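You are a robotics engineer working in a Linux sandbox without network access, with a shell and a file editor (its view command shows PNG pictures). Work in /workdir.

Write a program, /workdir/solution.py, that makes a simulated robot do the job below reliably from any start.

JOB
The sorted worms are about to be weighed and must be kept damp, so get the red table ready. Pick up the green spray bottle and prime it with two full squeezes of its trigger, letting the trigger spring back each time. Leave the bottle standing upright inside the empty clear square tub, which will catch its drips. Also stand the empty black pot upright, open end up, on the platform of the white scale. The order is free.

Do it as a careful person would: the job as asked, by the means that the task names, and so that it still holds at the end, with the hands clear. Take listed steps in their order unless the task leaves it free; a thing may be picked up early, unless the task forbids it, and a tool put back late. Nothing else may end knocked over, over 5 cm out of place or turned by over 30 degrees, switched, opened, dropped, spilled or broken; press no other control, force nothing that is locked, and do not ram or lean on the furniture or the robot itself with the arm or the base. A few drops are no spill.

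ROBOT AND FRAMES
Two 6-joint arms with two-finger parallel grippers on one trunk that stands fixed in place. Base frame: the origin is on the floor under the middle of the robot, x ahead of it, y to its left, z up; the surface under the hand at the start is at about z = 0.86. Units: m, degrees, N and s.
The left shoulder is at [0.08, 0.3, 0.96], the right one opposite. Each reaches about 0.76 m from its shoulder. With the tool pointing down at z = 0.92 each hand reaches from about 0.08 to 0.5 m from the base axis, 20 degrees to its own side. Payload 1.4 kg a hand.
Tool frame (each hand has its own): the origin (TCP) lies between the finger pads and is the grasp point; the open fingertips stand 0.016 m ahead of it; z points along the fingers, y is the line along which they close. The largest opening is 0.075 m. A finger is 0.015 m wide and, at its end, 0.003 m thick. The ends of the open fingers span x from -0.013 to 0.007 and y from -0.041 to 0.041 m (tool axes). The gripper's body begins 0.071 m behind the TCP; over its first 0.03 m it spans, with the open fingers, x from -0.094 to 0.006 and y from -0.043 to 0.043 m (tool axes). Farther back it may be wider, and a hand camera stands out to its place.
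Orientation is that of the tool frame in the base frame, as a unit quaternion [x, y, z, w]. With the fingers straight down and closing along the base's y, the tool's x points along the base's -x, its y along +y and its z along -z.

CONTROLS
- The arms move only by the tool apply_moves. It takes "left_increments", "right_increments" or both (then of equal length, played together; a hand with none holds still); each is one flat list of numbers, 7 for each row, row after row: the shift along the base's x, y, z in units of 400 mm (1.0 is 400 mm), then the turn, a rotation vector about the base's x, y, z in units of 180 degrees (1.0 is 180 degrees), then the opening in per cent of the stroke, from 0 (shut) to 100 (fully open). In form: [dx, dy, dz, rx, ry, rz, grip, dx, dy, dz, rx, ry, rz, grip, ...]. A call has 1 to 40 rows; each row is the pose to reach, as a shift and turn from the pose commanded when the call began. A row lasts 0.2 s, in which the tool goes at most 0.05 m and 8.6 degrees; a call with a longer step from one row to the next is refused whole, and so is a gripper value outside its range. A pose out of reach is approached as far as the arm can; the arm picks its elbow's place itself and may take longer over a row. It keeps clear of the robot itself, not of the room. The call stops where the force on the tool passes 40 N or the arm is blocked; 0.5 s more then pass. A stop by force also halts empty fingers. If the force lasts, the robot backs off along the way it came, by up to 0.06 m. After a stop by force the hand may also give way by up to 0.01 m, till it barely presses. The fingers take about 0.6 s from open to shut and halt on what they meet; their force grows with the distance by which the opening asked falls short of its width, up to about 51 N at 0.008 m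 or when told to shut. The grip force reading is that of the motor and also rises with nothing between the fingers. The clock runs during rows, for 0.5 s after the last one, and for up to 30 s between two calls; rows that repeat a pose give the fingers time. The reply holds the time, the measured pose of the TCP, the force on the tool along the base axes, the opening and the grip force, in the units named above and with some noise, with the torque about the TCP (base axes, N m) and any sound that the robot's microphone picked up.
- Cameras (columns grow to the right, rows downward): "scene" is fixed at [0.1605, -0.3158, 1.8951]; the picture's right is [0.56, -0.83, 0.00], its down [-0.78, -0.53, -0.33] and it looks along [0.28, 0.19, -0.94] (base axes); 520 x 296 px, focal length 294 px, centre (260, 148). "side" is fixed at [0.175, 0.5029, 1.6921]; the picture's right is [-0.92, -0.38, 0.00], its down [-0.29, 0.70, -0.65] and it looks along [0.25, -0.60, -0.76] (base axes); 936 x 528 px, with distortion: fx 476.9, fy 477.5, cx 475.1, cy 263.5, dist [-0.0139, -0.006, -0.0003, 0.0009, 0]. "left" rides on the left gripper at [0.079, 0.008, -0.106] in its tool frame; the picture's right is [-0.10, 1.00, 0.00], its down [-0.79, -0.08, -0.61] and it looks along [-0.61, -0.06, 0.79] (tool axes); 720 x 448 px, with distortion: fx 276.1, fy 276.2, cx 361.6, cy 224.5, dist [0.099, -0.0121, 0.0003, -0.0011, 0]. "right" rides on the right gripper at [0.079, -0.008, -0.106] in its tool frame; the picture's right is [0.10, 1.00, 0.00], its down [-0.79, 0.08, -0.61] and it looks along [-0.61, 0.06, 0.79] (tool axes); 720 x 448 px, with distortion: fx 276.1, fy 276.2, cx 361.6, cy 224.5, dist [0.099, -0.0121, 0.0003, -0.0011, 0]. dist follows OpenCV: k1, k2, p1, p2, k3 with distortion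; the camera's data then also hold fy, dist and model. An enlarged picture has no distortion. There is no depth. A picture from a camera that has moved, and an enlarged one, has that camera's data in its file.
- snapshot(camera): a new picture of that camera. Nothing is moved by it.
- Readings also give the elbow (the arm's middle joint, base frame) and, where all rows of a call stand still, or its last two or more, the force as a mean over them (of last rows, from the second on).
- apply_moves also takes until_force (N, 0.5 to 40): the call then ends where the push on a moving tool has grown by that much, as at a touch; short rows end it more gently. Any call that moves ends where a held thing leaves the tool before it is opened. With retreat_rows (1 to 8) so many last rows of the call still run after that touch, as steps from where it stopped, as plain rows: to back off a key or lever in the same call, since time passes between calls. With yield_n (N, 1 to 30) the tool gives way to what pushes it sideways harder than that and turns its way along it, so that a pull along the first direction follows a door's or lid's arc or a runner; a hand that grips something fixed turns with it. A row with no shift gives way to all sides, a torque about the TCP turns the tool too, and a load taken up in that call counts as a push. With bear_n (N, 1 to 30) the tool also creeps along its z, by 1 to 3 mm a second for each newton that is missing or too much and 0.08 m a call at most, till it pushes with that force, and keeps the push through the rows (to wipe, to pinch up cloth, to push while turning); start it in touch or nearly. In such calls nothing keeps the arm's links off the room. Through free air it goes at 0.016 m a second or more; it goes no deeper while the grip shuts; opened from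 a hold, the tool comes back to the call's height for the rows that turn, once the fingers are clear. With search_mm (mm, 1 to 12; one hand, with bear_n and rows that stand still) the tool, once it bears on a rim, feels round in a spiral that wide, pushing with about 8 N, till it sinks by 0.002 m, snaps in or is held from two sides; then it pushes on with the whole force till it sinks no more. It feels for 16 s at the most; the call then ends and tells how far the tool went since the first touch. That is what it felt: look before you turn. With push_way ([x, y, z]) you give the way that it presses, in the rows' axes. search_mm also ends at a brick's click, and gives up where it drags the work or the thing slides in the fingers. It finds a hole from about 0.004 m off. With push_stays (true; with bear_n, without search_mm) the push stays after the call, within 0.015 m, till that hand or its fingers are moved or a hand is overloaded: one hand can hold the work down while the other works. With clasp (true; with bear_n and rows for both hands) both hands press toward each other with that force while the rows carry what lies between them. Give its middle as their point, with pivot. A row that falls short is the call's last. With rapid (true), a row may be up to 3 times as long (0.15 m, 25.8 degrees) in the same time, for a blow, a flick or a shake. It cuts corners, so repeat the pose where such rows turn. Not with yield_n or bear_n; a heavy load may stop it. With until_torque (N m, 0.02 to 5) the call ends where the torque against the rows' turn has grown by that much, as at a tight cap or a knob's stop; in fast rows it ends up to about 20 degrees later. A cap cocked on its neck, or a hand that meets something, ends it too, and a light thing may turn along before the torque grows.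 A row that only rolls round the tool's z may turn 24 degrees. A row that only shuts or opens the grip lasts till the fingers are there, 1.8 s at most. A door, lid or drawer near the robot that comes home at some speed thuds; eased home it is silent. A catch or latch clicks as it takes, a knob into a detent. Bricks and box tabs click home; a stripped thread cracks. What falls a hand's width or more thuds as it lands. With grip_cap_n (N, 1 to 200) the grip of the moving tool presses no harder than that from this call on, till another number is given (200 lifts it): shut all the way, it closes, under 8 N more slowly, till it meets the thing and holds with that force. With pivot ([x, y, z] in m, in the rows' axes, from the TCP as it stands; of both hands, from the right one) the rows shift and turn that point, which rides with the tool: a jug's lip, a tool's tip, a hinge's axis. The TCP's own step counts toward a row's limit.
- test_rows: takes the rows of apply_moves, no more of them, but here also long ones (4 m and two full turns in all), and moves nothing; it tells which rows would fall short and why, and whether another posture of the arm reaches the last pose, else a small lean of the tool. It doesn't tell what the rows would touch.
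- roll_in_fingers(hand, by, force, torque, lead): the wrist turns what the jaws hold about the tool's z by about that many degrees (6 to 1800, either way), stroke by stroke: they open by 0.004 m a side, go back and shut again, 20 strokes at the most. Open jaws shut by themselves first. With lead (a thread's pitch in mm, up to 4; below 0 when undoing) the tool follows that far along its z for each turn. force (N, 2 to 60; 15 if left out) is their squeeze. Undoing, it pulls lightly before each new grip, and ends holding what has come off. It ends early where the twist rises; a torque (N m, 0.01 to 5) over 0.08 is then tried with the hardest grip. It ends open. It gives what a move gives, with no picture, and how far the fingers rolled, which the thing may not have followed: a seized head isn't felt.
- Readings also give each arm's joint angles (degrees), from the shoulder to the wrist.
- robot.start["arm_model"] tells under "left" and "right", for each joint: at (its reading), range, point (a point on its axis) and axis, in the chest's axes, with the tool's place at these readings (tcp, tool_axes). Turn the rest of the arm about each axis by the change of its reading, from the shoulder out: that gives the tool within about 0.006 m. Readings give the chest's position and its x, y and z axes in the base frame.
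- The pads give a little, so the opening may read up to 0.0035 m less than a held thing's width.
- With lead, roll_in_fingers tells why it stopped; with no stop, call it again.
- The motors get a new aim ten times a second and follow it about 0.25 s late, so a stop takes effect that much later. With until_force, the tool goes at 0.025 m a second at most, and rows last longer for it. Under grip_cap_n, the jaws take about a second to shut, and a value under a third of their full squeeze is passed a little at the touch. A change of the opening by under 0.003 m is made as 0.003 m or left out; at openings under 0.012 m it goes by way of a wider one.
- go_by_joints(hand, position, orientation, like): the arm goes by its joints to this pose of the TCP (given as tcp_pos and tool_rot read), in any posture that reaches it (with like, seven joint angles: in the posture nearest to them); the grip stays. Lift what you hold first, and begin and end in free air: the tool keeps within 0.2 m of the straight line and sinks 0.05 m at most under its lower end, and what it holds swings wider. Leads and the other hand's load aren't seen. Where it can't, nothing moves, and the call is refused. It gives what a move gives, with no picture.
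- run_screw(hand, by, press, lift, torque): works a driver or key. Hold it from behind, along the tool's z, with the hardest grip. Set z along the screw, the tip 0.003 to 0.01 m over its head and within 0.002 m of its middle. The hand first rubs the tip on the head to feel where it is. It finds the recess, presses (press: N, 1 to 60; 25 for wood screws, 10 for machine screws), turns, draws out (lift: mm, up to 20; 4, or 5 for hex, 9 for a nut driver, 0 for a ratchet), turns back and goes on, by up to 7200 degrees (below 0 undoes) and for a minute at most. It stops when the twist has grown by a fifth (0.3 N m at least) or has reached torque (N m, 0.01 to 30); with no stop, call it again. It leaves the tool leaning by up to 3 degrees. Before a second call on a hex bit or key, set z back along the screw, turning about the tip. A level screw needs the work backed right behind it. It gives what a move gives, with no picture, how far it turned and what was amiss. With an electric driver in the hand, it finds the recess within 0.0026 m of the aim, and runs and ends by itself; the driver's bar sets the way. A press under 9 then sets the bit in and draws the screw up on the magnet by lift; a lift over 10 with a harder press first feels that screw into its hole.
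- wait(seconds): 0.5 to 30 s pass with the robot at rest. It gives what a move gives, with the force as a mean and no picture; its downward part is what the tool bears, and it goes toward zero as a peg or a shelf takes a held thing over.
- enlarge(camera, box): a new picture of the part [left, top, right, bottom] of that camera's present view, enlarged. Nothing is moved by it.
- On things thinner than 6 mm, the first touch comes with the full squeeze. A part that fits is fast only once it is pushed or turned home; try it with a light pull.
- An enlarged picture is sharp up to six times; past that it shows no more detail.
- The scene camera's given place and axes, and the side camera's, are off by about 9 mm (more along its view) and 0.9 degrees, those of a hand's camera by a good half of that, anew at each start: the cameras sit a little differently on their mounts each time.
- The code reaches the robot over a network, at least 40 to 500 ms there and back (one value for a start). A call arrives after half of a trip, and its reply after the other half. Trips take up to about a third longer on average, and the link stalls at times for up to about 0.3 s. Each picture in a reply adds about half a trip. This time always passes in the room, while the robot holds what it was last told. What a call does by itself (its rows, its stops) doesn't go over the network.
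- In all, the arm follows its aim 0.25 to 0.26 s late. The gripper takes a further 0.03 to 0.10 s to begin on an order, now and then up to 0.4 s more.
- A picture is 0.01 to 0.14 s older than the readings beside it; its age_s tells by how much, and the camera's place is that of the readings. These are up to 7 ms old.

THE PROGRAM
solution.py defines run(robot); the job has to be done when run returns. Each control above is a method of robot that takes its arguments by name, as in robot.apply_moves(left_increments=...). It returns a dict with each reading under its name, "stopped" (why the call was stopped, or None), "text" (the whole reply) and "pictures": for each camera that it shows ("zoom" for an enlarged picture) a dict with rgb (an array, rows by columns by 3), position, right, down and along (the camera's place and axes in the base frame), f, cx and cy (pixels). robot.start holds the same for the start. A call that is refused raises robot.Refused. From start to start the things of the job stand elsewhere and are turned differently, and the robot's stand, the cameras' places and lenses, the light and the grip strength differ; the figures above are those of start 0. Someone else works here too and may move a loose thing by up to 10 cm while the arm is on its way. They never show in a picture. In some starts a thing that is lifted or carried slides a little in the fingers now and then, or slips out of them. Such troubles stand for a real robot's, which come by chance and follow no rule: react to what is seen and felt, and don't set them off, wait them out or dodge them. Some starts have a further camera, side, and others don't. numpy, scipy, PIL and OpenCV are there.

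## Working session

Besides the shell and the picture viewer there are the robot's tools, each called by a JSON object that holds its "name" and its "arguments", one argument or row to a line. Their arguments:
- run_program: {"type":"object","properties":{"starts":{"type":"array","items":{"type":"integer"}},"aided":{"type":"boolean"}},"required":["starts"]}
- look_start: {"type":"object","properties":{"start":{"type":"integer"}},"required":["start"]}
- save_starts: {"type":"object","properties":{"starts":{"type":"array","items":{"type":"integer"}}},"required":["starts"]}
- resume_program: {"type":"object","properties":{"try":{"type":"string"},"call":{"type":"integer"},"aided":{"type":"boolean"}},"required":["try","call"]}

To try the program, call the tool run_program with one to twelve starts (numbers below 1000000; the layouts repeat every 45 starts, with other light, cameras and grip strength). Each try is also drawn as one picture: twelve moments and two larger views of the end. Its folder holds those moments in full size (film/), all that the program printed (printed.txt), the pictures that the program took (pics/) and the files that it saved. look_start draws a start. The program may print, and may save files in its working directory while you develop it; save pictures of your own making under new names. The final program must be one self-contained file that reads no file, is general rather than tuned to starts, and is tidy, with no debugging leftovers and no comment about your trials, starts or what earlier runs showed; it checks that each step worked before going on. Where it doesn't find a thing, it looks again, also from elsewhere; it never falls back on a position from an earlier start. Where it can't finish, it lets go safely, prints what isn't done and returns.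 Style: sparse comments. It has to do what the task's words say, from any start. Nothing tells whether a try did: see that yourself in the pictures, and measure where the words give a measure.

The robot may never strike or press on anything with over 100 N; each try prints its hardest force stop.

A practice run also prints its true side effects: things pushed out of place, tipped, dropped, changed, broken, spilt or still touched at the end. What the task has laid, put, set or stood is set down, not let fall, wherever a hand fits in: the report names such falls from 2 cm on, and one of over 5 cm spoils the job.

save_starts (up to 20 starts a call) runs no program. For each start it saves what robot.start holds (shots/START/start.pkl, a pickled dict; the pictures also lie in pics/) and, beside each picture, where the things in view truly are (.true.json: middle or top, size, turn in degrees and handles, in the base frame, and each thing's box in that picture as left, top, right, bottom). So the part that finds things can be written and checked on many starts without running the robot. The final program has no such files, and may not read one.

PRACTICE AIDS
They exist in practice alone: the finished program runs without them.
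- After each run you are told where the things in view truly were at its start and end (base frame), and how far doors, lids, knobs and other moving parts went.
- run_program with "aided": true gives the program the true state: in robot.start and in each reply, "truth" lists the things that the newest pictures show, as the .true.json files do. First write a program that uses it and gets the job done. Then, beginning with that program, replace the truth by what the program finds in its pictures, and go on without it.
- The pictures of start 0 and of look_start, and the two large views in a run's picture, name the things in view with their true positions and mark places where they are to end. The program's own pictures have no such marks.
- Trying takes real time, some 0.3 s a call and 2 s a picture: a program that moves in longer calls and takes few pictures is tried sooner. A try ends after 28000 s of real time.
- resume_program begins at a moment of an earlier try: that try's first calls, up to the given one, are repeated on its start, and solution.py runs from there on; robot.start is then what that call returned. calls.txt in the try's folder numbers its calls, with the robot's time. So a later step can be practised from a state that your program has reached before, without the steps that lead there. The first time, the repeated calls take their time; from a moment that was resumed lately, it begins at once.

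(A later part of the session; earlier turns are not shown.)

View /workdir/view/m.jpg

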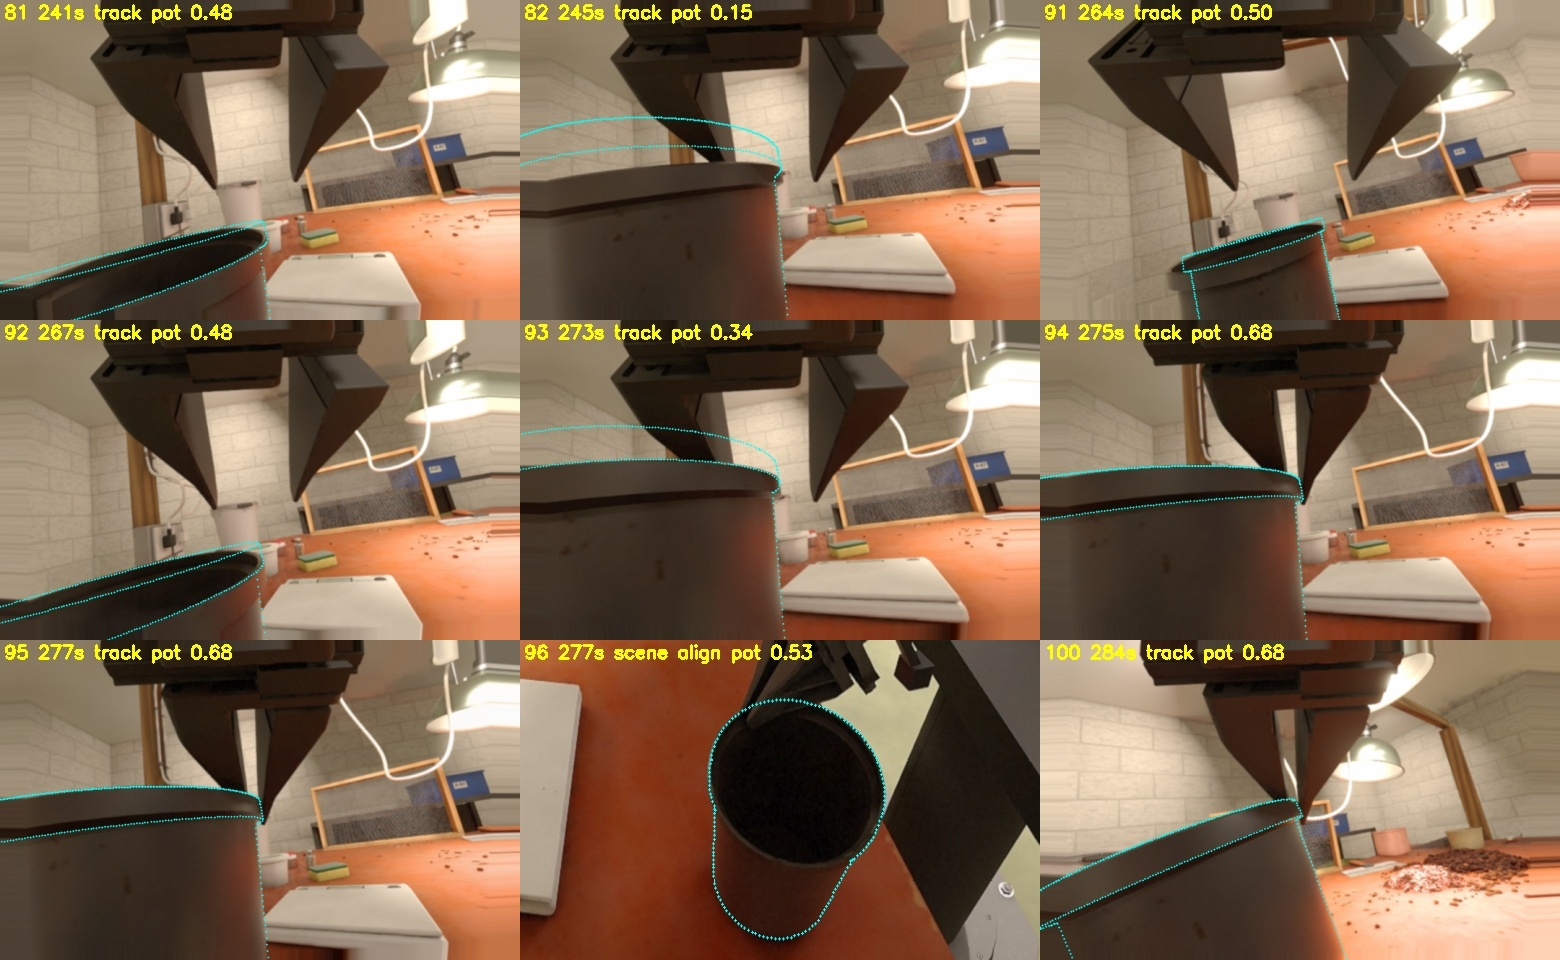

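```bash
cd /workdir && wc -l src/*.py && cat src/a_geo.py src/b_vis.py
```

```text
   87 src/a_geo.py
  213 src/b_vis.py
   66 src/c_shapes.py
  342 src/d_arm.py
  174 src/e_plan.py
  107 src/f_eyes.py
  308 src/g_job.py
   49 src/z_debug.py
 1346 total
"""Prime the spray bottle, stand it in the tub, and stand the pot on the scale."""
import itertools
from collections import namedtuple
from contextlib import suppress

import cv2
import numpy as np
from numpy.linalg import inv, norm
from scipy.spatial import ConvexHull
from scipy.spatial.transform import Rotation

TABLE = 0.86
UP = np.array([0.0, 0.0, 1.0])


# ---------------------------------------------------------------- geometry

def spin(axis, degrees):
    c, s = np.cos(np.radians(degrees)), np.sin(np.radians(degrees))
    return np.array({'x': [[1, 0, 0], [0, c, -s], [0, s, c]],
                     'y': [[c, 0, s], [0, 1, 0], [-s, 0, c]],
                     'z': [[c, -s, 0], [s, c, 0], [0, 0, 1]]}[axis], float)


def from_rotvec(w):
    return cv2.Rodrigues(np.array(w, float))[0]


def to_rotvec(R):
    return Rotation.from_matrix(R[:3, :3]).as_rotvec()


def frame(p=(0, 0, 0), R=np.eye(3)):
    T = np.eye(4)
    T[:3, :3], T[:3, 3] = R, p
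    return T


def standing(x, y, yaw=0.0, z=TABLE):
    return frame((x, y, z), spin('z', yaw))


def pointing(heading, pitch, roll=0.0):
    """Tool axes with the fingers along a heading, pitched below the horizontal."""
    return spin('z', heading) @ spin('y', 90 + pitch) @ spin('z', roll)


def apply(T, points):
    return np.asarray(points) @ T[:3, :3].T + T[:3, 3]


def shifted(T, by):
    return frame(T[:3, 3] + by, T[:3, :3])


def about(point, R):
    return frame(point - R @ point, R)


def offset(A, B):
    """Shift and turn (radians) that take pose A to pose B."""
    return np.r_[B[:3, 3] - A[:3, 3], to_rotvec(B[:3, :3] @ A[:3, :3].T)]


def moved(T, by):
    return frame(T[:3, 3] + by[:3], from_rotvec(by[3:]) @ T[:3, :3])


def apart(A, B):
    return norm(A[:2, 3] - B[:2, 3])


def bearing(v):
    return np.degrees(np.arctan2(v[1], v[0]))


def tilt(T):
    return np.degrees(np.arccos(np.clip(T[2, 2], -1, 1)))


def wrap(degrees):
    return (degrees + 180) % 360 - 180


def ramp(value, low, high):
    return np.clip((value - low) / (high - low), 0, 1)


# ---------------------------------------------------------------- pictures

ANY, GREEN, ORANGE, WHITE, DARK, WIRE = range(6)


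class View:
    """A picture as an undistorted pinhole camera, with a map for each colour."""

    def __init__(self, picture, pose=None):
        rgb, self.f = np.ascontiguousarray(picture['rgb'][..., :3]), picture['f']
        self.centre = np.array([picture['cx'], picture['cy']]) - 0.5
        self.size = np.array(rgb.shape[1::-1])
        self.valid = np.pad(np.ones(self.size[::-1] - 6, np.uint8), 3)
        if picture.get('dist') is not None:
            lens, ideal = (np.array([[self.f, 0, self.centre[0]], [0, fy, self.centre[1]], [0, 0, 1]])
                           for fy in (picture.get('fy', self.f), self.f))
            maps = cv2.initUndistortRectifyMap(lens, np.array(picture['dist'], float), None, ideal, rgb.shape[1::-1], cv2.CV_32FC2)
            rgb, self.valid = sample(rgb, maps[0]), sample(self.valid, maps[0]) * self.valid
        self.pose = camera_pose(picture) if pose is None else pose
        self.rgb = cv2.GaussianBlur(rgb.astype(np.float32), (0, 0), 0.7)
        r, g, b = cv2.split(self.rgb + 4)
        light, green, blue = np.maximum(r, g), g / r, b / r
        yellow = green - 0.28 - 0.74 * blue
        pale = b / (r + 26)
        ridge = ramp(pale - cv2.morphologyEx(pale, cv2.MORPH_OPEN, np.ones((5, 5))), 0.012, 0.045)
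        self.maps = {
            GREEN: ramp(yellow, 0.1, 0.4) * ramp(green, 0.5, 0.9),
            ORANGE: (np.maximum(ramp(yellow, 0.03, 0.13), ramp(blue, 0.14, 0.07))
                     * ramp(r, 70, 110) * ramp(green, 1.0, 0.8) * ramp(blue, 0.5, 0.3)),
            WHITE: ramp(blue, 0.35, 0.55) * ramp(light, 55, 95) * ramp(yellow, 0.2, 0.1),
            DARK: ramp(light, 120, 50) * ramp(green, 0.28, 0.45),
            WIRE: cv2.dilate(ridge, np.ones((3, 3)))}

    def project(self, points):
        local = (points - self.pose[:3, 3]) @ self.pose[:3, :3]
        return self.centre + self.f * local[..., :2] / np.maximum(local[..., 2:], 0.01)

    def pixel(self, point):
        """The size of a pixel at a point."""
        return max((point - self.pose[:3, 3]) @ self.pose[:3, 2], 0.05) / self.f

    def inside(self, pixels):
        at = np.clip(pixels, 0, self.size - 1).astype(int)
        return self.valid[at[..., 1], at[..., 0]] > 0


def camera_pose(picture):
    axes = np.column_stack([picture[k] for k in ('right', 'down', 'along')])
    return frame(picture['position'], Rotation.from_matrix(axes).as_matrix())


def sample(image, pixels):
    return cv2.remap(image, pixels.astype(np.float32), None, cv2.INTER_LINEAR, borderMode=cv2.BORDER_REPLICATE)


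class Shape:
    """Coloured convex parts and free lines, whose outline can be drawn for any camera."""

    def __init__(self, parts=(), lines=()):
        self.parts = [(np.array(points, float), colour) for points, colour in parts]
        self.lines = [(np.array(points, float), colour) for points, colour in lines]
        self.planes = [np.unique(ConvexHull(points).equations.round(6), axis=0) for points, _ in self.parts]
        self.points = np.vstack([points for points, _ in self.parts + self.lines])
        self.middle = (self.points.min(0) + self.points.max(0)) / 2
        self.radius = norm(self.points - self.middle, axis=1).max()

    def outline(self, view, T, spacing):
        """Visible outline points (own frame), their outward normals in the picture, and their colours."""
        chains = []
        for points, colour in self.parts:
            hull = cv2.convexHull(view.project(apply(T, points)).astype(np.float32), returnPoints=False)[:, 0]
            chains.append((points[np.r_[hull, hull[0]]], colour))
        found = []
        for index, (chain, colour) in enumerate(chains + self.lines):
            steps = np.diff(view.project(apply(T, chain)), axis=0)
            length = norm(steps, axis=1) + 1e-9
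            ends = np.cumsum(length)
            at = np.arange(min(spacing, ends[-1]) / 2, ends[-1], max(spacing, ends[-1] / 300))
            i = np.searchsorted(ends, at)
            points = chain[i + 1] + (chain[i] - chain[i + 1]) * ((ends[i] - at) / length[i])[:, None]
            normals = steps[i, ::-1] * [1, -1] / length[i, None]
            found.append(np.column_stack([points, normals, np.tile([colour, index], (len(i), 1))]))
        found = np.vstack(found)
        eye = apply(inv(T), view.pose[:3, 3])
        outward = found[:, 3:5] @ view.pose[:3, :2].T @ T[:3, :3]
        rays = found[:, :3] + 0.0008 * outward - eye
        seen = np.ones(len(found), bool)
        for index, planes in enumerate(self.planes):
            slope = rays @ planes[:, :3].T + 1e-12
            t = -(planes[:, :3] @ eye + planes[:, 3]) / slope
            enter, leave = np.where(slope < 0, t, 0).max(1), np.where(slope > 0, t, 9).min(1)
            hides = (enter < 1 - 0.003 / norm(rays, axis=1)) | (found[:, 5] == self.parts[index][1])
            seen &= ~((enter < leave) & hides & (found[:, 6] != index))
        return found[seen, :3], found[seen, 3:5], found[seen, 5].astype(int)


def edge_strength(view, pixels, normals, colours, reach, width):
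    """For each outline point, how much each step along its normal looks like its edge or line."""
    pad = width + 4
    line = pixels[:, None] + np.arange(-reach - pad, reach + pad + 1)[:, None] * normals[:, None]
    along = normals[:, None, ::-1] * [1, -1]
    rgb = sum(sample(view.rgb, line + k * along) for k in (-2, 0, 2)) / 3

    def at(profile, k):
        return profile[:, pad - 1 + k:profile.shape[1] - pad + 1 + k]

    contrast = norm(at(rgb, 1) - at(rgb, -1), axis=2) / (6 + 0.05 * at(rgb, 0).max(2))
    blue = rgb[..., 2] / (rgb[..., 0] + 30)
    ridge = np.maximum(at(blue, 0) - np.maximum(at(blue, width), at(blue, -width)), 0) / 0.025
    contrast = np.where(colours[:, None] == WIRE, ridge, contrast)
    peak = (contrast[:, 1:-1] >= contrast[:, :-2]) & (contrast[:, 1:-1] > contrast[:, 2:])
    strength = contrast ** 2 / (1 + contrast ** 2)
    for colour in set(colours) - {ANY, WIRE}:
        rows = colours == colour
        share = sample(view.maps[colour], line[rows])
        strength[rows] *= 0.2 + 0.8 * at(share, -2) * (1 - 0.7 * at(share, 3))
    return strength[:, 1:-1] * peak * view.inside(at(line, 0))[:, 1:-1]


def fit(shape, views, T, spread, reach, prior=None, pivot=(0, 0, 0)):
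    """Moves a pose until the shape's outline lies on the pictures' edges; gives the pose and its match (0 to 1).

    spread holds the doubt of the prior pose at the shape's pivot, in x, y, z (m) and about them (degrees).
    """
    prior, pivot = T if prior is None else prior, frame(pivot)
    stiffness = np.diag(1 / np.r_[spread[:3], np.radians(spread[3:])] ** 2)
    pixel = min(view.pixel(apply(T, shape.middle)) for view in views)
    blur, last = max(reach / pixel / 2, 1.5), False
    while True:
        span = int(2.5 * blur) + 2
        steps = np.arange(-span, span + 1)
        jacobians, strengths, count = [], [], 0
        for view in views:
            size = view.pixel(apply(T, shape.middle))
            points, normals, colours = shape.outline(view, T, max(2.5, 0.003 / size))
            world = apply(T, points)
            pixels = view.project(world)
            keep = view.inside(pixels)
            count += len(keep)
            if keep.sum() < 8:
                continue
            world, pixels, normals = world[keep], pixels[keep], normals[keep]
            push = np.column_stack([view.f * normals, -((pixels - view.centre) * normals).sum(1)]) @ view.pose[:3, :3].T
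            push /= ((world - view.pose[:3, 3]) @ view.pose[:3, 2])[:, None]
            jacobians.append(np.column_stack([push, np.cross(world - (T @ pivot)[:3, 3], push)]))
            strengths.append(edge_strength(view, pixels, normals, colours[keep], span, int(np.clip(0.004 / size, 2, 8))))
        if not jacobians:
            return T, 0.0
        J, strength = np.vstack(jacobians), np.vstack(strengths)
        change, strayed = np.zeros(6), offset(prior @ pivot, T @ pivot)
        if last:
            match = (strength * np.exp(-steps ** 2 / 8)).max(1).sum() / max(len(J), min(0.4 * count, 80))
            return T, match - 0.003 * strayed @ stiffness @ strayed
        for _ in range(6):
            weights = strength * np.exp(-(steps - (J @ change)[:, None]) ** 2 / (2 * blur ** 2))
            total = weights.sum(1) + 1e-9
            trust = total / (total + 0.15) / (blur ** 2 * 6)
            change = np.linalg.solve(J.T @ (J * trust[:, None]) + stiffness,
                                     J.T @ (trust * (weights @ steps) / total) - stiffness @ strayed)
        T, last, blur = moved(T @ pivot, change) @ inv(pivot), blur < 1.3, max(blur * 0.7, 1.2)


def scan(shape, view, T, shifts, step):
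    """How well the outline parts the picture's colours when the pose is shifted by each of shifts."""
    size = view.pixel(apply(T, shape.middle))
    points, normals, colours = shape.outline(view, T, max(2.5, 0.008 / size))
    pixels = view.project(apply(T, points) + shifts[:, None])
    seen = view.inside(pixels) & (colours != ANY)
    across, scores = normals * max(1.5, 0.5 * step / size), np.zeros(pixels.shape[:2])
    for colour in set(colours) - {ANY}:
        pick, image = colours == colour, view.maps[colour]
        at, side = pixels[:, pick], across[pick]
        if colour == WIRE:
            scores[:, pick] = sample(image, at) - (sample(image, at - 3 * side) + sample(image, at + 3 * side)) / 2
        else:
            scores[:, pick] = sample(image, at - side) - sample(image, at + side)
    return (scores * seen).sum(1) / np.maximum(seen.sum(1), min(0.6 * len(points), 45) + 1)


def grid(half, step, heights=(0.0,)):
    line = np.arange(-half, half + 1e-6, step)
    return np.array(list(itertools.product(line, line, heights)))


def likely_places(shape, view, low, high, z, yaws, count):
    """The best few upright poses within a rectangle of the table."""
    found, shifts = [], grid(0.06, 0.008)
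    for x, y in itertools.product(*(np.arange(a + 0.06, b + 0.06, 0.12) for a, b in zip(low, high))):
        if (np.abs(view.project(apply(standing(x, y, 0, z), shape.middle)) - view.size / 2) < view.size / 2 + 30).all():
            for yaw in yaws:
                scores = scan(shape, view, standing(x, y, yaw, z), shifts, 0.008)
                found.append((scores.max(), shifted(standing(x, y, yaw, z), shifts[scores.argmax()])))
    places = []
    for score, T in sorted(found, key=lambda item: -item[0]):
        if len(places) < count and score > 0.04 and all(apart(T, other) > 0.04 for other in places):
            places.append(T)
    return places


def best_fit(shape, views, starts, *how):
    return max((fit(shape, views, T, *how) for T in starts), key=lambda item: item[1])


def turned(T, degrees):
    return T @ frame(R=spin('z', degrees))


def on_level(view, shape, T, z):
    """Slides a pose along the line of sight until its base is at height z."""
    ray = apply(T, shape.middle) - view.pose[:3, 3]
    return standing(*(T[:3, 3] + ray * (z - T[2, 3]) / ray[2])[:2], bearing(T[:, 0]), z)
```

```bash
cd /workdir && cat src/c_shapes.py src/d_arm.py
```

```text
# ---------------------------------------------------------------- the things

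def ring(z, half_x, half_y=None, power=2.0, count=32):
    a = np.linspace(0, 2 * np.pi, count, endpoint=False)
    x, y = (np.sign(w) * np.abs(w) ** (2 / power) for w in (np.cos(a), np.sin(a)))
    return np.column_stack([half_x * x, (half_y or half_x) * y, np.full(count, z)])


def rounded(z, half_x, half_y, radius, centre=(0, 0)):
    a = np.radians([90 * corner + 22.5 * k for corner in range(4) for k in range(5)])
    signs = np.repeat([[1, 1], [-1, 1], [-1, -1], [1, -1]], 5, axis=0)
    flat = signs * [half_x - radius, half_y - radius] + radius * np.column_stack([np.cos(a), np.sin(a)])
    return np.column_stack([flat + centre, np.full(20, z)])


def slab(profile, half):
    """A side profile of (x, z) in mm, given a thickness."""
    return np.array([[x, side * half, z] for x, z in profile for side in (-1, 1)]) / 1000


def stack(*layers):
    return np.vstack(layers)


def closed(loop):
    return np.vstack([loop, loop[:1]])


# The bottle's origin is under its neck, with the nozzle along +x.
BOTTLE = Shape([
    (stack(ring(0.003, 0.0376, 0.0244, 2.9), ring(0.008, 0.040, 0.0244, 2.9), ring(0.077, 0.040, 0.0244, 2.9),
           ring(0.0877, 0.0376, 0.023, 2.6), ring(0.1337, 0.0146)), GREEN),
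    (stack(ring(0.125, 0.0132, count=16), ring(0.1616, 0.0132, count=16)), GREEN),
    (stack(ring(0.1616, 0.0163), ring(0.18, 0.0163)), ORANGE),
    (stack(ring(0.18, 0.011, count=16), ring(0.193, 0.011, count=16)), ORANGE),
    (slab([(44, 203.3), (43, 223.4), (-22.4, 220), (-31.5, 213.4), (-15.7, 191.8), (12.2, 194)], 11.3), WHITE),
    (slab([(-31.5, 213.4), (-39.4, 184.4), (-33.3, 180.8), (-15.7, 191.8)], 11.2), WHITE),
    (slab([(44, 205.8), (57.6, 205.8), (57.6, 220.6), (44, 220.6)], 7.4), ORANGE),
    (slab([(40.2, 201), (31.3, 201), (39.8, 173.3), (46.7, 173.3)], 6.3), ORANGE),
    (slab([(39.8, 173.3), (46.7, 173.3), (43.5, 155), (38.6, 155)], 6.3), ORANGE)])

POT_HEIGHT, POT_RADIUS = 0.1523, 0.0648
POT = Shape([(stack(ring(0.0, 0.0494, count=48), ring(0.1417, 0.0601, count=48)), DARK),
             (stack(ring(0.1417, POT_RADIUS, count=48), ring(POT_HEIGHT, POT_RADIUS, count=48)), DARK)])
POT_CLOSE = Shape(POT.parts, [(closed(ring(z, POT_RADIUS, count=48)), ANY) for z in (0.1417, POT_HEIGHT)])

# The scale's origin is under the middle of its body, with the keys toward -y.
PLATFORM = np.array([0.0, 0.023, 0.029])
SCALE = Shape([(stack(*(rounded(z, 0.1043, 0.096, 0.0066) for z in (0.0075, 0.0195))), WHITE),
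               (stack(*(rounded(z, 0.1015, 0.0693, 0.0035, PLATFORM[:2]) for z in (0.0195, PLATFORM[2]))), WHITE)],
              [(closed(ring(0.023, 0.010) + [x, -0.0683, 0]), ANY) for x in (-0.0802, 0.0802)]
              + [(closed(rounded(0.0225, 0.0338, 0.0146, 0.001, (0, -0.0702))), ANY)])

TUB_HEIGHT, TUB_FLOOR = 0.079, 0.004
TUB = Shape(lines=[(closed(rounded(0.0774, 0.0934, 0.0934, 0.031)), WIRE),
                   (closed(rounded(0.0026, 0.076, 0.076, 0.0244)), WIRE)])

# The open left gripper's outline as its camera sees it, in mm of the tool frame; the right one is its mirror image.
FINGER_OUTLINE = (
    [(-44.8, -37.5, -37.1), (-17.5, -37.5, 3.5), (-5.4, -37.5, 16.4), (4.7, -37.5, 16.3), (6.8, -39.1, 14.2),
     (7.1, -43.6, -12.7), (7.7, -60.3, -54.4), (7.7, -60.4, -62.2), (-25.0, -60.0, -62.5)],
    [(-27.0, 61.4, -69.1), (5.3, 61.3, -69.1), (7.5, 59.4, -50.2), (7.5, 44.1, -13.4), (6.8, 39.7, 13.7),
     (5.9, 37.5, 14.9), (-4.0, 37.5, 15.0), (-15.2, 37.5, 3.0), (-35.0, 37.6, -28.5)],
    [(8.5, 34.9, -64.2), (7.8, 4.9, -64.0)])


# ---------------------------------------------------------------- the arms

class Setback(Exception):
    """A step did not work out and has to be planned anew."""


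# Spheres (x, y, z, radius) in the tool frame: wrist motor, camera and its rod, rail, open fingers.
HAND_BALLS = np.array(
    [[-0.044, 0, -0.125, 0.04], [0.079, 0, -0.115, 0.022], [0.04, 0, -0.115, 0.012], [0.01, 0, -0.115, 0.012]]
    + [[x, y, -0.083, 0.03] for x in (-0.018, -0.07) for y in (-0.035, 0.035)]
    + [[x, side * 0.037, z, r] for side in (-1, 1)
       for x, z, r in ((-0.003, 0.005, 0.012), (-0.012, -0.018, 0.021), (-0.022, -0.045, 0.03))])
NO_BALLS = np.zeros((0, 4))
STROKE = 0.075
GIVE = np.degrees(1 / np.array([80, 80, 10]))  # degrees per N m of shoulder, elbow and wrist


def placed(T, balls):
    return np.column_stack([apply(T, balls[:, :3]), balls[:, 3]])


def clearance(balls, blocks):
    """The least gap between spheres and upright blocks (pose, half x, half y, rounding, height)."""
    gaps = [1.0]
    for T, half_x, half_y, rounding, height in blocks:
        local = apply(inv(T), balls[:, :3])
        flat = norm(np.maximum(np.abs(local[:, :2]) - [half_x, half_y], 0), axis=1) - rounding
        above = local[:, 2] - height
        outside = np.hypot(np.maximum(flat, 0), np.maximum(above, 0)) + np.minimum(np.maximum(flat, above), 0)
        gaps.append((outside - balls[:, 3]).min())
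    return min(gaps)


def spacing(a, b):
    return (norm(a[:, None, :3] - b[:, :3], axis=2) - a[:, None, 3] - b[:, 3]).min(initial=1.0)


def heading_of(T):
    return bearing(T[:, 1]) - 90


def backed(T, distance):
    """The pose drawn back level, against its heading."""
    return shifted(T, -distance * spin('z', heading_of(T))[:, 0])


class Arm:
    """One arm: its kinematics, its moves and its camera."""

    def __init__(self, robot, hand):
        self.robot, self.hand, self.side = robot, hand, 1 if hand == 'left' else -1
        start = robot.start
        model, chest = start['arm_model'][hand], frame(start['chest position'], np.array(start['chest axes']).T)
        points, tcp, axes = apply(chest, model['point']), apply(chest, model['tcp']), np.array(model['tool_axes'])
        wrist = points[6] + axes[2] * ((points[5] - points[6]) @ axes[2])
        upper, fore = points[3] - points[1], points[4] - points[3]
        self.base = np.r_[points[0, :2], points[1, 2]]
        self.shoulder = norm(points[1, :2] - points[0, :2])
        self.links = np.array([norm(upper), norm(fore), norm(wrist - points[4])])
        self.tool = axes @ (tcp - wrist)
        bend = np.degrees(np.arccos(upper @ fore / norm(upper) / norm(fore))) - model['at'][3]
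        spans = np.array(model['range'])
        self.limits = np.array([[-140, 140], spans[1], [0, spans[3, 1] + bend], spans[4] - bend, spans[5] - 90, spans[6]])
        self.read(start)
        self.aim = self.goal = self.pose
        self.grip, self.trim, self.at_work = 100, np.zeros(6), None
        self.unload()
        picture = start['pictures'][hand]
        self.mount, self.mount_error = inv(self.pose) @ camera_pose(picture), np.eye(4)
        self.field = 0.85 * np.array([picture['cx'], picture['cy']]) / picture['f']
        self.home = self.parked(80)

    def read(self, reply):
        self.pose = frame(reply[self.hand + '_tcp_pos'], Rotation.from_quat(reply[self.hand + '_tool_rot']).as_matrix())
        self.opening, self.force = reply[self.hand + '_opening'], np.array(reply[self.hand + '_ft_force'])

    def joints(self, T):
        """The joint angles for a pose, and the room left to the nearest limit (degrees, or mm of reach)."""
        upper, fore, last = self.links
        wrist = apply(T, -self.tool) - self.base
        swing = bearing(wrist)
        along = spin('z', -swing) @ T[:3, 2]
        yaw, lean = np.arcsin(np.clip(along[1], -1, 1)), np.arctan2(along[0], along[2])
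        lean += 2 * np.pi * (lean < -1)
        out, up = norm(wrist[:2]) - self.shoulder - last * np.sin(lean), wrist[2] - last * np.cos(lean)
        stretch = np.hypot(out, up)
        elbow = np.arccos(np.clip((stretch ** 2 - upper ** 2 - fore ** 2) / (2 * upper * fore), -1, 1))
        lift = np.arctan2(out, up) - np.arctan2(fore * np.sin(elbow), upper + fore * np.cos(elbow))
        q = np.r_[swing, np.degrees([lift, elbow, lean - lift - elbow, yaw]), 0]
        q[5] = bearing((spin('z', swing) @ spin('y', np.degrees(lean)) @ spin('x', -q[4])).T @ T[:3, 0])
        room = np.minimum(q - self.limits[:, 0], self.limits[:, 1] - q)
        room[2] = min((upper + fore - stretch) * 1000, self.limits[2, 1] - q[2])
        return q, room.min()

    def skeleton(self, q):
        """Shoulder, elbow and the two wrist joints."""
        leans = np.radians(np.cumsum(q[1:4]))
        steps = np.column_stack([np.sin(leans), np.zeros(3), np.cos(leans)]) * self.links[:, None]
        return np.cumsum(np.vstack([[self.shoulder, 0, 0], steps]), axis=0) @ spin('z', q[0]).T + self.base

    def room(self, *poses):
        return min(self.joints(T)[1] for T in poses)

    def within_reach(self, T):
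        """The nearest pose that the joints allow."""
        q, room = self.joints(T)
        if room >= 1.5:
            return T
        if q[2] < 15:
            inward = self.base - self.skeleton(q)[2]
            for _ in range(150):
                T = shifted(T, 0.001 * inward / norm(inward))
                q = self.joints(T)[0]
                if q[2] > 9:
                    break
        return self.tool_at(q)

    def tool_at(self, q):
        q = np.clip(q, self.limits[:, 0] + 1.5, self.limits[:, 1] - 1.5)
        R = spin('z', q[0]) @ spin('y', q[1:4].sum()) @ spin('x', -q[4]) @ spin('z', q[5])
        return frame(self.skeleton(q)[3] + R @ self.tool, R)

    def sag(self, T):
        """The degrees by which shoulder, elbow and wrist give for each newton of load."""
        q = self.joints(T)[0]
        return GIVE * ((T[:3, 3] - self.skeleton(q)[:3]) @ spin('z', q[0])[:, 0])

    def braced(self, T, weight):
        """The aim from which the soft joints sag to a pose under a weight."""
        T = self.within_reach(T)
        return self.tool_at(self.joints(T)[0] - np.r_[0, weight * self.sag(T), 0, 0])

    def burden(self, T, weight):
        """The cost of resting at a pose with a weight; an arm whose wrist sags too far counts as blocked."""
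        sag = weight * self.sag(T)[2]
        return np.inf if sag > 7 else ramp(sag, 5.5, 7) ** 2

    def parked(self, swing):
        return frame(self.base + spin('z', swing * self.side) @ [0.32, 0, 0.18], pointing(swing * self.side, 30))

    def balls(self, T):
        q = self.joints(T)[0]
        bones = self.skeleton(q)
        links = [bones[i] + (bones[i + 1] - bones[i]) * t
                 for i, shares in enumerate(((0.2, 0.45, 0.7), (0, 0.25, 0.5, 0.75), (0, 1))) for t in shares]
        motor = bones[3] + 0.06 * spin('z', q[0]) @ spin('y', q[1:4].sum() - 90) @ UP
        return np.vstack([np.column_stack([links + [motor], np.full(10, 0.045)]), placed(T, HAND_BALLS)])

    def gap(self, T, blocks, others=NO_BALLS):
        """The least gap from the arm to the blocks, the table, the lamps overhead and other spheres."""
        balls = self.balls(T)
        overhead = np.hypot(np.maximum(0.55 - balls[:, 0], 0), np.maximum(1.36 - balls[:, 2], 0)) - balls[:, 3]
        return min((balls[:, 2] - balls[:, 3]).min() - TABLE, overhead.min(), clearance(balls, blocks), spacing(balls, others))

    def sees(self, T, points):
        """The share of the points that the hand's camera has in view."""
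        local = apply(inv(T @ self.mount), points)
        return (np.abs(local[:, :2]) < self.field * local[:, 2:]).all(1).mean()

    def play(self, poses, step=0.012, weight=None):
        """Eases through poses by about step a row; another weight is taken up or handed over on the first leg."""
        marks = [self.goal] + poses
        weights = [self.weight] + [self.weight if weight is None else weight] * len(poses)
        changes = [offset(A, B) for A, B in zip(marks, marks[1:])]
        lengths = np.cumsum([0] + [max(norm(change[:3]), 0.28 * norm(change[3:]), 1.5 * step * abs(gain)) + 1e-6
                                   for change, gain in zip(changes, np.diff(weights))])
        count = min(int(lengths[-1] / step) + 1, 36 if len(self.load) else 120)
        speeds = np.convolve(np.ones(count), np.ones(min(count + 1, 5 if len(self.load) else 3)))
        rows = [self.aim]
        for length in np.cumsum(speeds) / speeds.sum() * lengths[-1]:
            at = np.interp(length, lengths, range(len(marks)))
            i = min(int(at), len(changes) - 1)
            T = moved(moved(marks[i], changes[i] * (at - i)), self.trim)
            start, change = rows[-1], offset(rows[-1], self.braced(T, np.interp(length, lengths, weights)))
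            parts = int(max(norm(change[:3]) / 0.045, np.degrees(norm(change[3:])) / 8)) + 1
            rows += [moved(start, change * (k + 1) / parts) for k in range(parts)]
        self.goal, self.weight = poses[-1], weights[-1]
        for first in range(1, len(rows), 40):
            self.send(rows[first:first + 40])

    def send(self, rows):
        numbers = [[*(offset(self.aim, T) / np.repeat([0.4, np.pi], 3)), self.grip] for T in rows]
        try:
            reply = self.robot.apply_moves(**{self.hand + '_increments': np.ravel(numbers).tolist()})
        except self.robot.Refused as refusal:
            self.regain()
            raise Setback(f'a move was refused: {refusal}') from None
        self.read(reply)
        LOG(self, rows, reply)
        self.aim = rows[-1]
        if reply['stopped']:
            if 'left the tool' in reply['stopped']:
                self.unload()
            self.regain()
            raise Setback(reply['stopped'])
        return reply

    def unload(self):
        self.load, self.weight = NO_BALLS, 0.0

    def regain(self):
        """A stop leaves the robot's aim unknown, so it is set anew."""
        self.goal, self.trim, self.aim = self.pose, np.zeros(6), self.braced(self.pose, self.weight)
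        with suppress(self.robot.Refused):
            self.read(self.robot.go_by_joints(hand=self.hand, position=self.aim[:3, 3].tolist(),
                                              orientation=Rotation.from_matrix(self.aim[:3, :3]).as_quat().tolist()))

        self.grip = 100 * opening / STROKE
        return self.send([self.aim] * 3)

    def settle(self, T, within=0.002):
        """Goes straight to a pose and trims the aim until the readings agree with it; gives the distance left."""
        self.play([T])
        for _ in range(8):
            error = offset(self.pose, T)
            trim = self.trim + error * np.repeat([0.9, 0.6], 3)
            if norm(error[:3]) < within and np.degrees(norm(error[3:])) < 1.5 or norm(trim[:3]) > 0.035:
                break
            self.trim = trim
            self.play([T])
        return norm(offset(self.pose, T)[:3])

    def arc(self, A, B):
        """Poses from A to B that swing about the arm's base and turn about the vertical."""
        ends = []
        for T in (A, B):
            v = T[:3, 3] - self.base
            ends.append(np.array([norm(v[:2]), bearing(v), v[2], bearing(v) + wrap(heading_of(T) - bearing(v))]))
        rest = spin('z', -ends[0][3]) @ A[:3, :3]
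        change = to_rotvec(spin('z', -ends[1][3]) @ B[:3, :3] @ rest.T)
        dr, db, dz, dh = ends[1] - ends[0]
        length = norm([dr, np.radians(db) * max(ends[0][0], ends[1][0]), dz])
        count = int(max(length, 0.28 * np.hypot(np.radians(dh), norm(change))) / 0.025) + 1
        poses = []
        for t in np.arange(1, count + 1) / count:
            radius, swing, height, heading = ends[0] + (ends[1] - ends[0]) * t
            poses.append(frame(self.base + spin('z', swing) @ [radius, 0, height], spin('z', heading) @ from_rotvec(change * t) @ rest))
        return poses

    def raised(self, T, z, inward):
        """The pose lifted to a height and drawn in toward the base, as far as it takes to reach it."""
        out = (T[:3, 3] - self.base) * [1, 1, 0]
        for pull in np.arange(inward, norm(out) - 0.24, 0.02).tolist() + [norm(out) - 0.3]:
            via = shifted(T, max(z - T[2, 3], 0) * UP - pull * out / norm(out))
            if self.room(via) > 3:
                return via
        return shifted(T, max(z - T[2, 3], 0) * UP)

    def waypoints(self, start, goal, loaded, level):
        """The straight way to a pose, then ways round the side (with a load) and over the top."""
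        yield [start, goal]
        if loaded:
            straight = self.arc(start, goal)
            across = np.cross(UP, goal[:3, 3] - start[:3, 3] + 1e-6)
            for by, share in itertools.product((0.03, -0.03, 0.06, -0.06, 0.1, -0.1), (0.25, 0.5, 0.75)):
                yield [start, shifted(straight[int(share * len(straight))], by * across / norm(across)), goal]
            for rise, share in itertools.product(() if level else (0, 0.03, 0.06, 0.1), (0, 0.3, 0.6)):
                foot, z = straight[int(share * len(straight))] if share else start, max(start[2, 3], goal[2, 3]) + rise
                foot = shifted(foot, (start[2, 3] - foot[2, 3]) * UP)
                yield [start, foot, self.raised(foot, z, 0), self.raised(goal, z, 0), goal]
        for z, inward in itertools.product(() if level else (1.06, 1.12, 1.17, 1.22, 1.26), (0, 0.1)):
            yield [start, self.raised(start, z, inward), self.raised(goal, z, inward), goal]

    def route(self, start, goal, blocks, load=NO_BALLS, others=NO_BALLS, level=False):
        """The clearest way between two poses that keeps a load low, or None."""
        def gap(T):
            return min(self.gap(T, blocks, others), clearance(placed(T, load), blocks) if len(load) else 1)

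        best, least = (np.inf, None), min(0.008, gap(start) - 0.004, gap(goal) - 0.004)
        for marks in self.waypoints(start, goal, len(load), level):
            wanted = [T for A, B in zip(marks, marks[1:]) for T in self.arc(A, B)]
            path = [self.within_reach(T) for T in wanted]
            if level and any(norm(offset(A, B)) > 0.03 for A, B in zip(wanted, path)):
                continue
            gaps = np.array([gap(T) for T in path])
            jumps = np.abs(np.diff([self.joints(T)[0] for T in [start] + path], axis=0)).max()
            tight = (np.maximum((0.035 if len(load) else 0.05) - gaps, 0) ** 2).sum() + 1e-3 * max(jumps - 15, 0)
            cost = tight + 2e-5 * len(path) + (len(load) > 0) * 1.5e-3 * sum(max(T[2, 3] - start[2, 3], 0) for T in path)
            if gaps.min() > least and cost < best[0]:
                best = cost, path
                if tight == 0 and (level or not len(load)):
                    break
        return best[1]

    def travel(self, goal, blocks, others=NO_BALLS, weight=None, level=False):
        """Goes to a pose by a clear way, first taking up a weight if one is given."""
        start = self.goal if level or weight in (None, self.weight) else shifted(self.goal, 0.012 * UP)
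        path = self.route(start, goal, blocks, self.load, others, level)
        if path is None:
            raise Setback(f'the {self.hand} arm has no clear way')
        self.trim = np.zeros(6)
        self.play([start] + path + [goal], 0.014 if level else 0.02 if len(self.load) else 0.035, weight)

    def rise(self, blocks):
        """Lifts the hand from among the things along the clearest way."""
        def way(drift):
            marks = [self.goal]
            for z in np.arange(self.goal[2, 3] + 0.03, 1.13, 0.03):
                spot = self.goal[:3, 3] + drift * min(z - self.goal[2, 3], 0.1) + (z - self.goal[2, 3]) * UP
                across = np.cross(UP, spot - self.base)
                leaning = (frame(spot, from_rotvec(-lean * across / norm(across)) @ self.goal[:3, :3]) for lean in np.arange(0, 1.4, 0.05))
                marks.append(next((T for T in leaning if self.room(T) > 3), marks[-1]))
            return marks[1:] or marks

        drifts = [np.zeros(3)] + [slope * spin('z', a)[:, 0] for slope in (0.2, 0.45) for a in range(0, 360, 45)]
        path = min(map(way, drifts), key=lambda poses: sum(max(0.04 - self.gap(T, blocks), 0) ** 2 for T in poses))
        self.play(path, 0.025)

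    def lower(self, T):
        """Brings the load down from just above a pose until its support has taken the weight."""
        self.play([T], 0.005)
        self.play([shifted(T, -0.006 * UP)], 0.005, 0.0)
        for _ in range(6):
            DBG('lower', (self.goal[2, 3] - T[2, 3]) * 1000, offset(T, self.pose)[:3] * 1000, np.degrees(offset(T, self.pose)[3:]), self.force)
            if self.pose[2, 3] - self.goal[2, 3] > 0.014:
                break
            self.play([shifted(self.goal, -0.008 * UP)], 0.005)
        self.play([self.pose])

    def look(self):
        reply = self.robot.snapshot(camera=self.hand)
        LOG(self, None, reply)
        picture = reply['pictures'][self.hand]
        self.pose = camera_pose(picture) @ inv(self.mount)
        view = View(picture, camera_pose(picture) @ self.mount_error)
        view.maps[WHITE][:] = 0.7  # against the room's walls, white tells nothing
        return view

    def calibrate(self):
        """Finds from the outline of its open fingers how the camera really sits."""
        views = [View(self.robot.start['pictures'][self.hand]), self.look()]
        for view in views:
            view.pose = np.eye(4)
        fingers = Shape(lines=[(apply(inv(self.mount), np.array(line) * [1, self.side, 1] / 1000), ANY) for line in FINGER_OUTLINE])
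        starts = [frame(shift) for shift in grid(0.007, 0.007, (-0.012, 0, 0.012))]
        T, match = best_fit(fingers, views, starts, (0.004, 0.004, 0.008, 0.4, 0.4, 0.4), 0.006, np.eye(4))
        DBG('calibrate', self.hand, match, T[:3, 3] * 1000)
        if match > 0.4:
            self.mount_error = inv(T)
```

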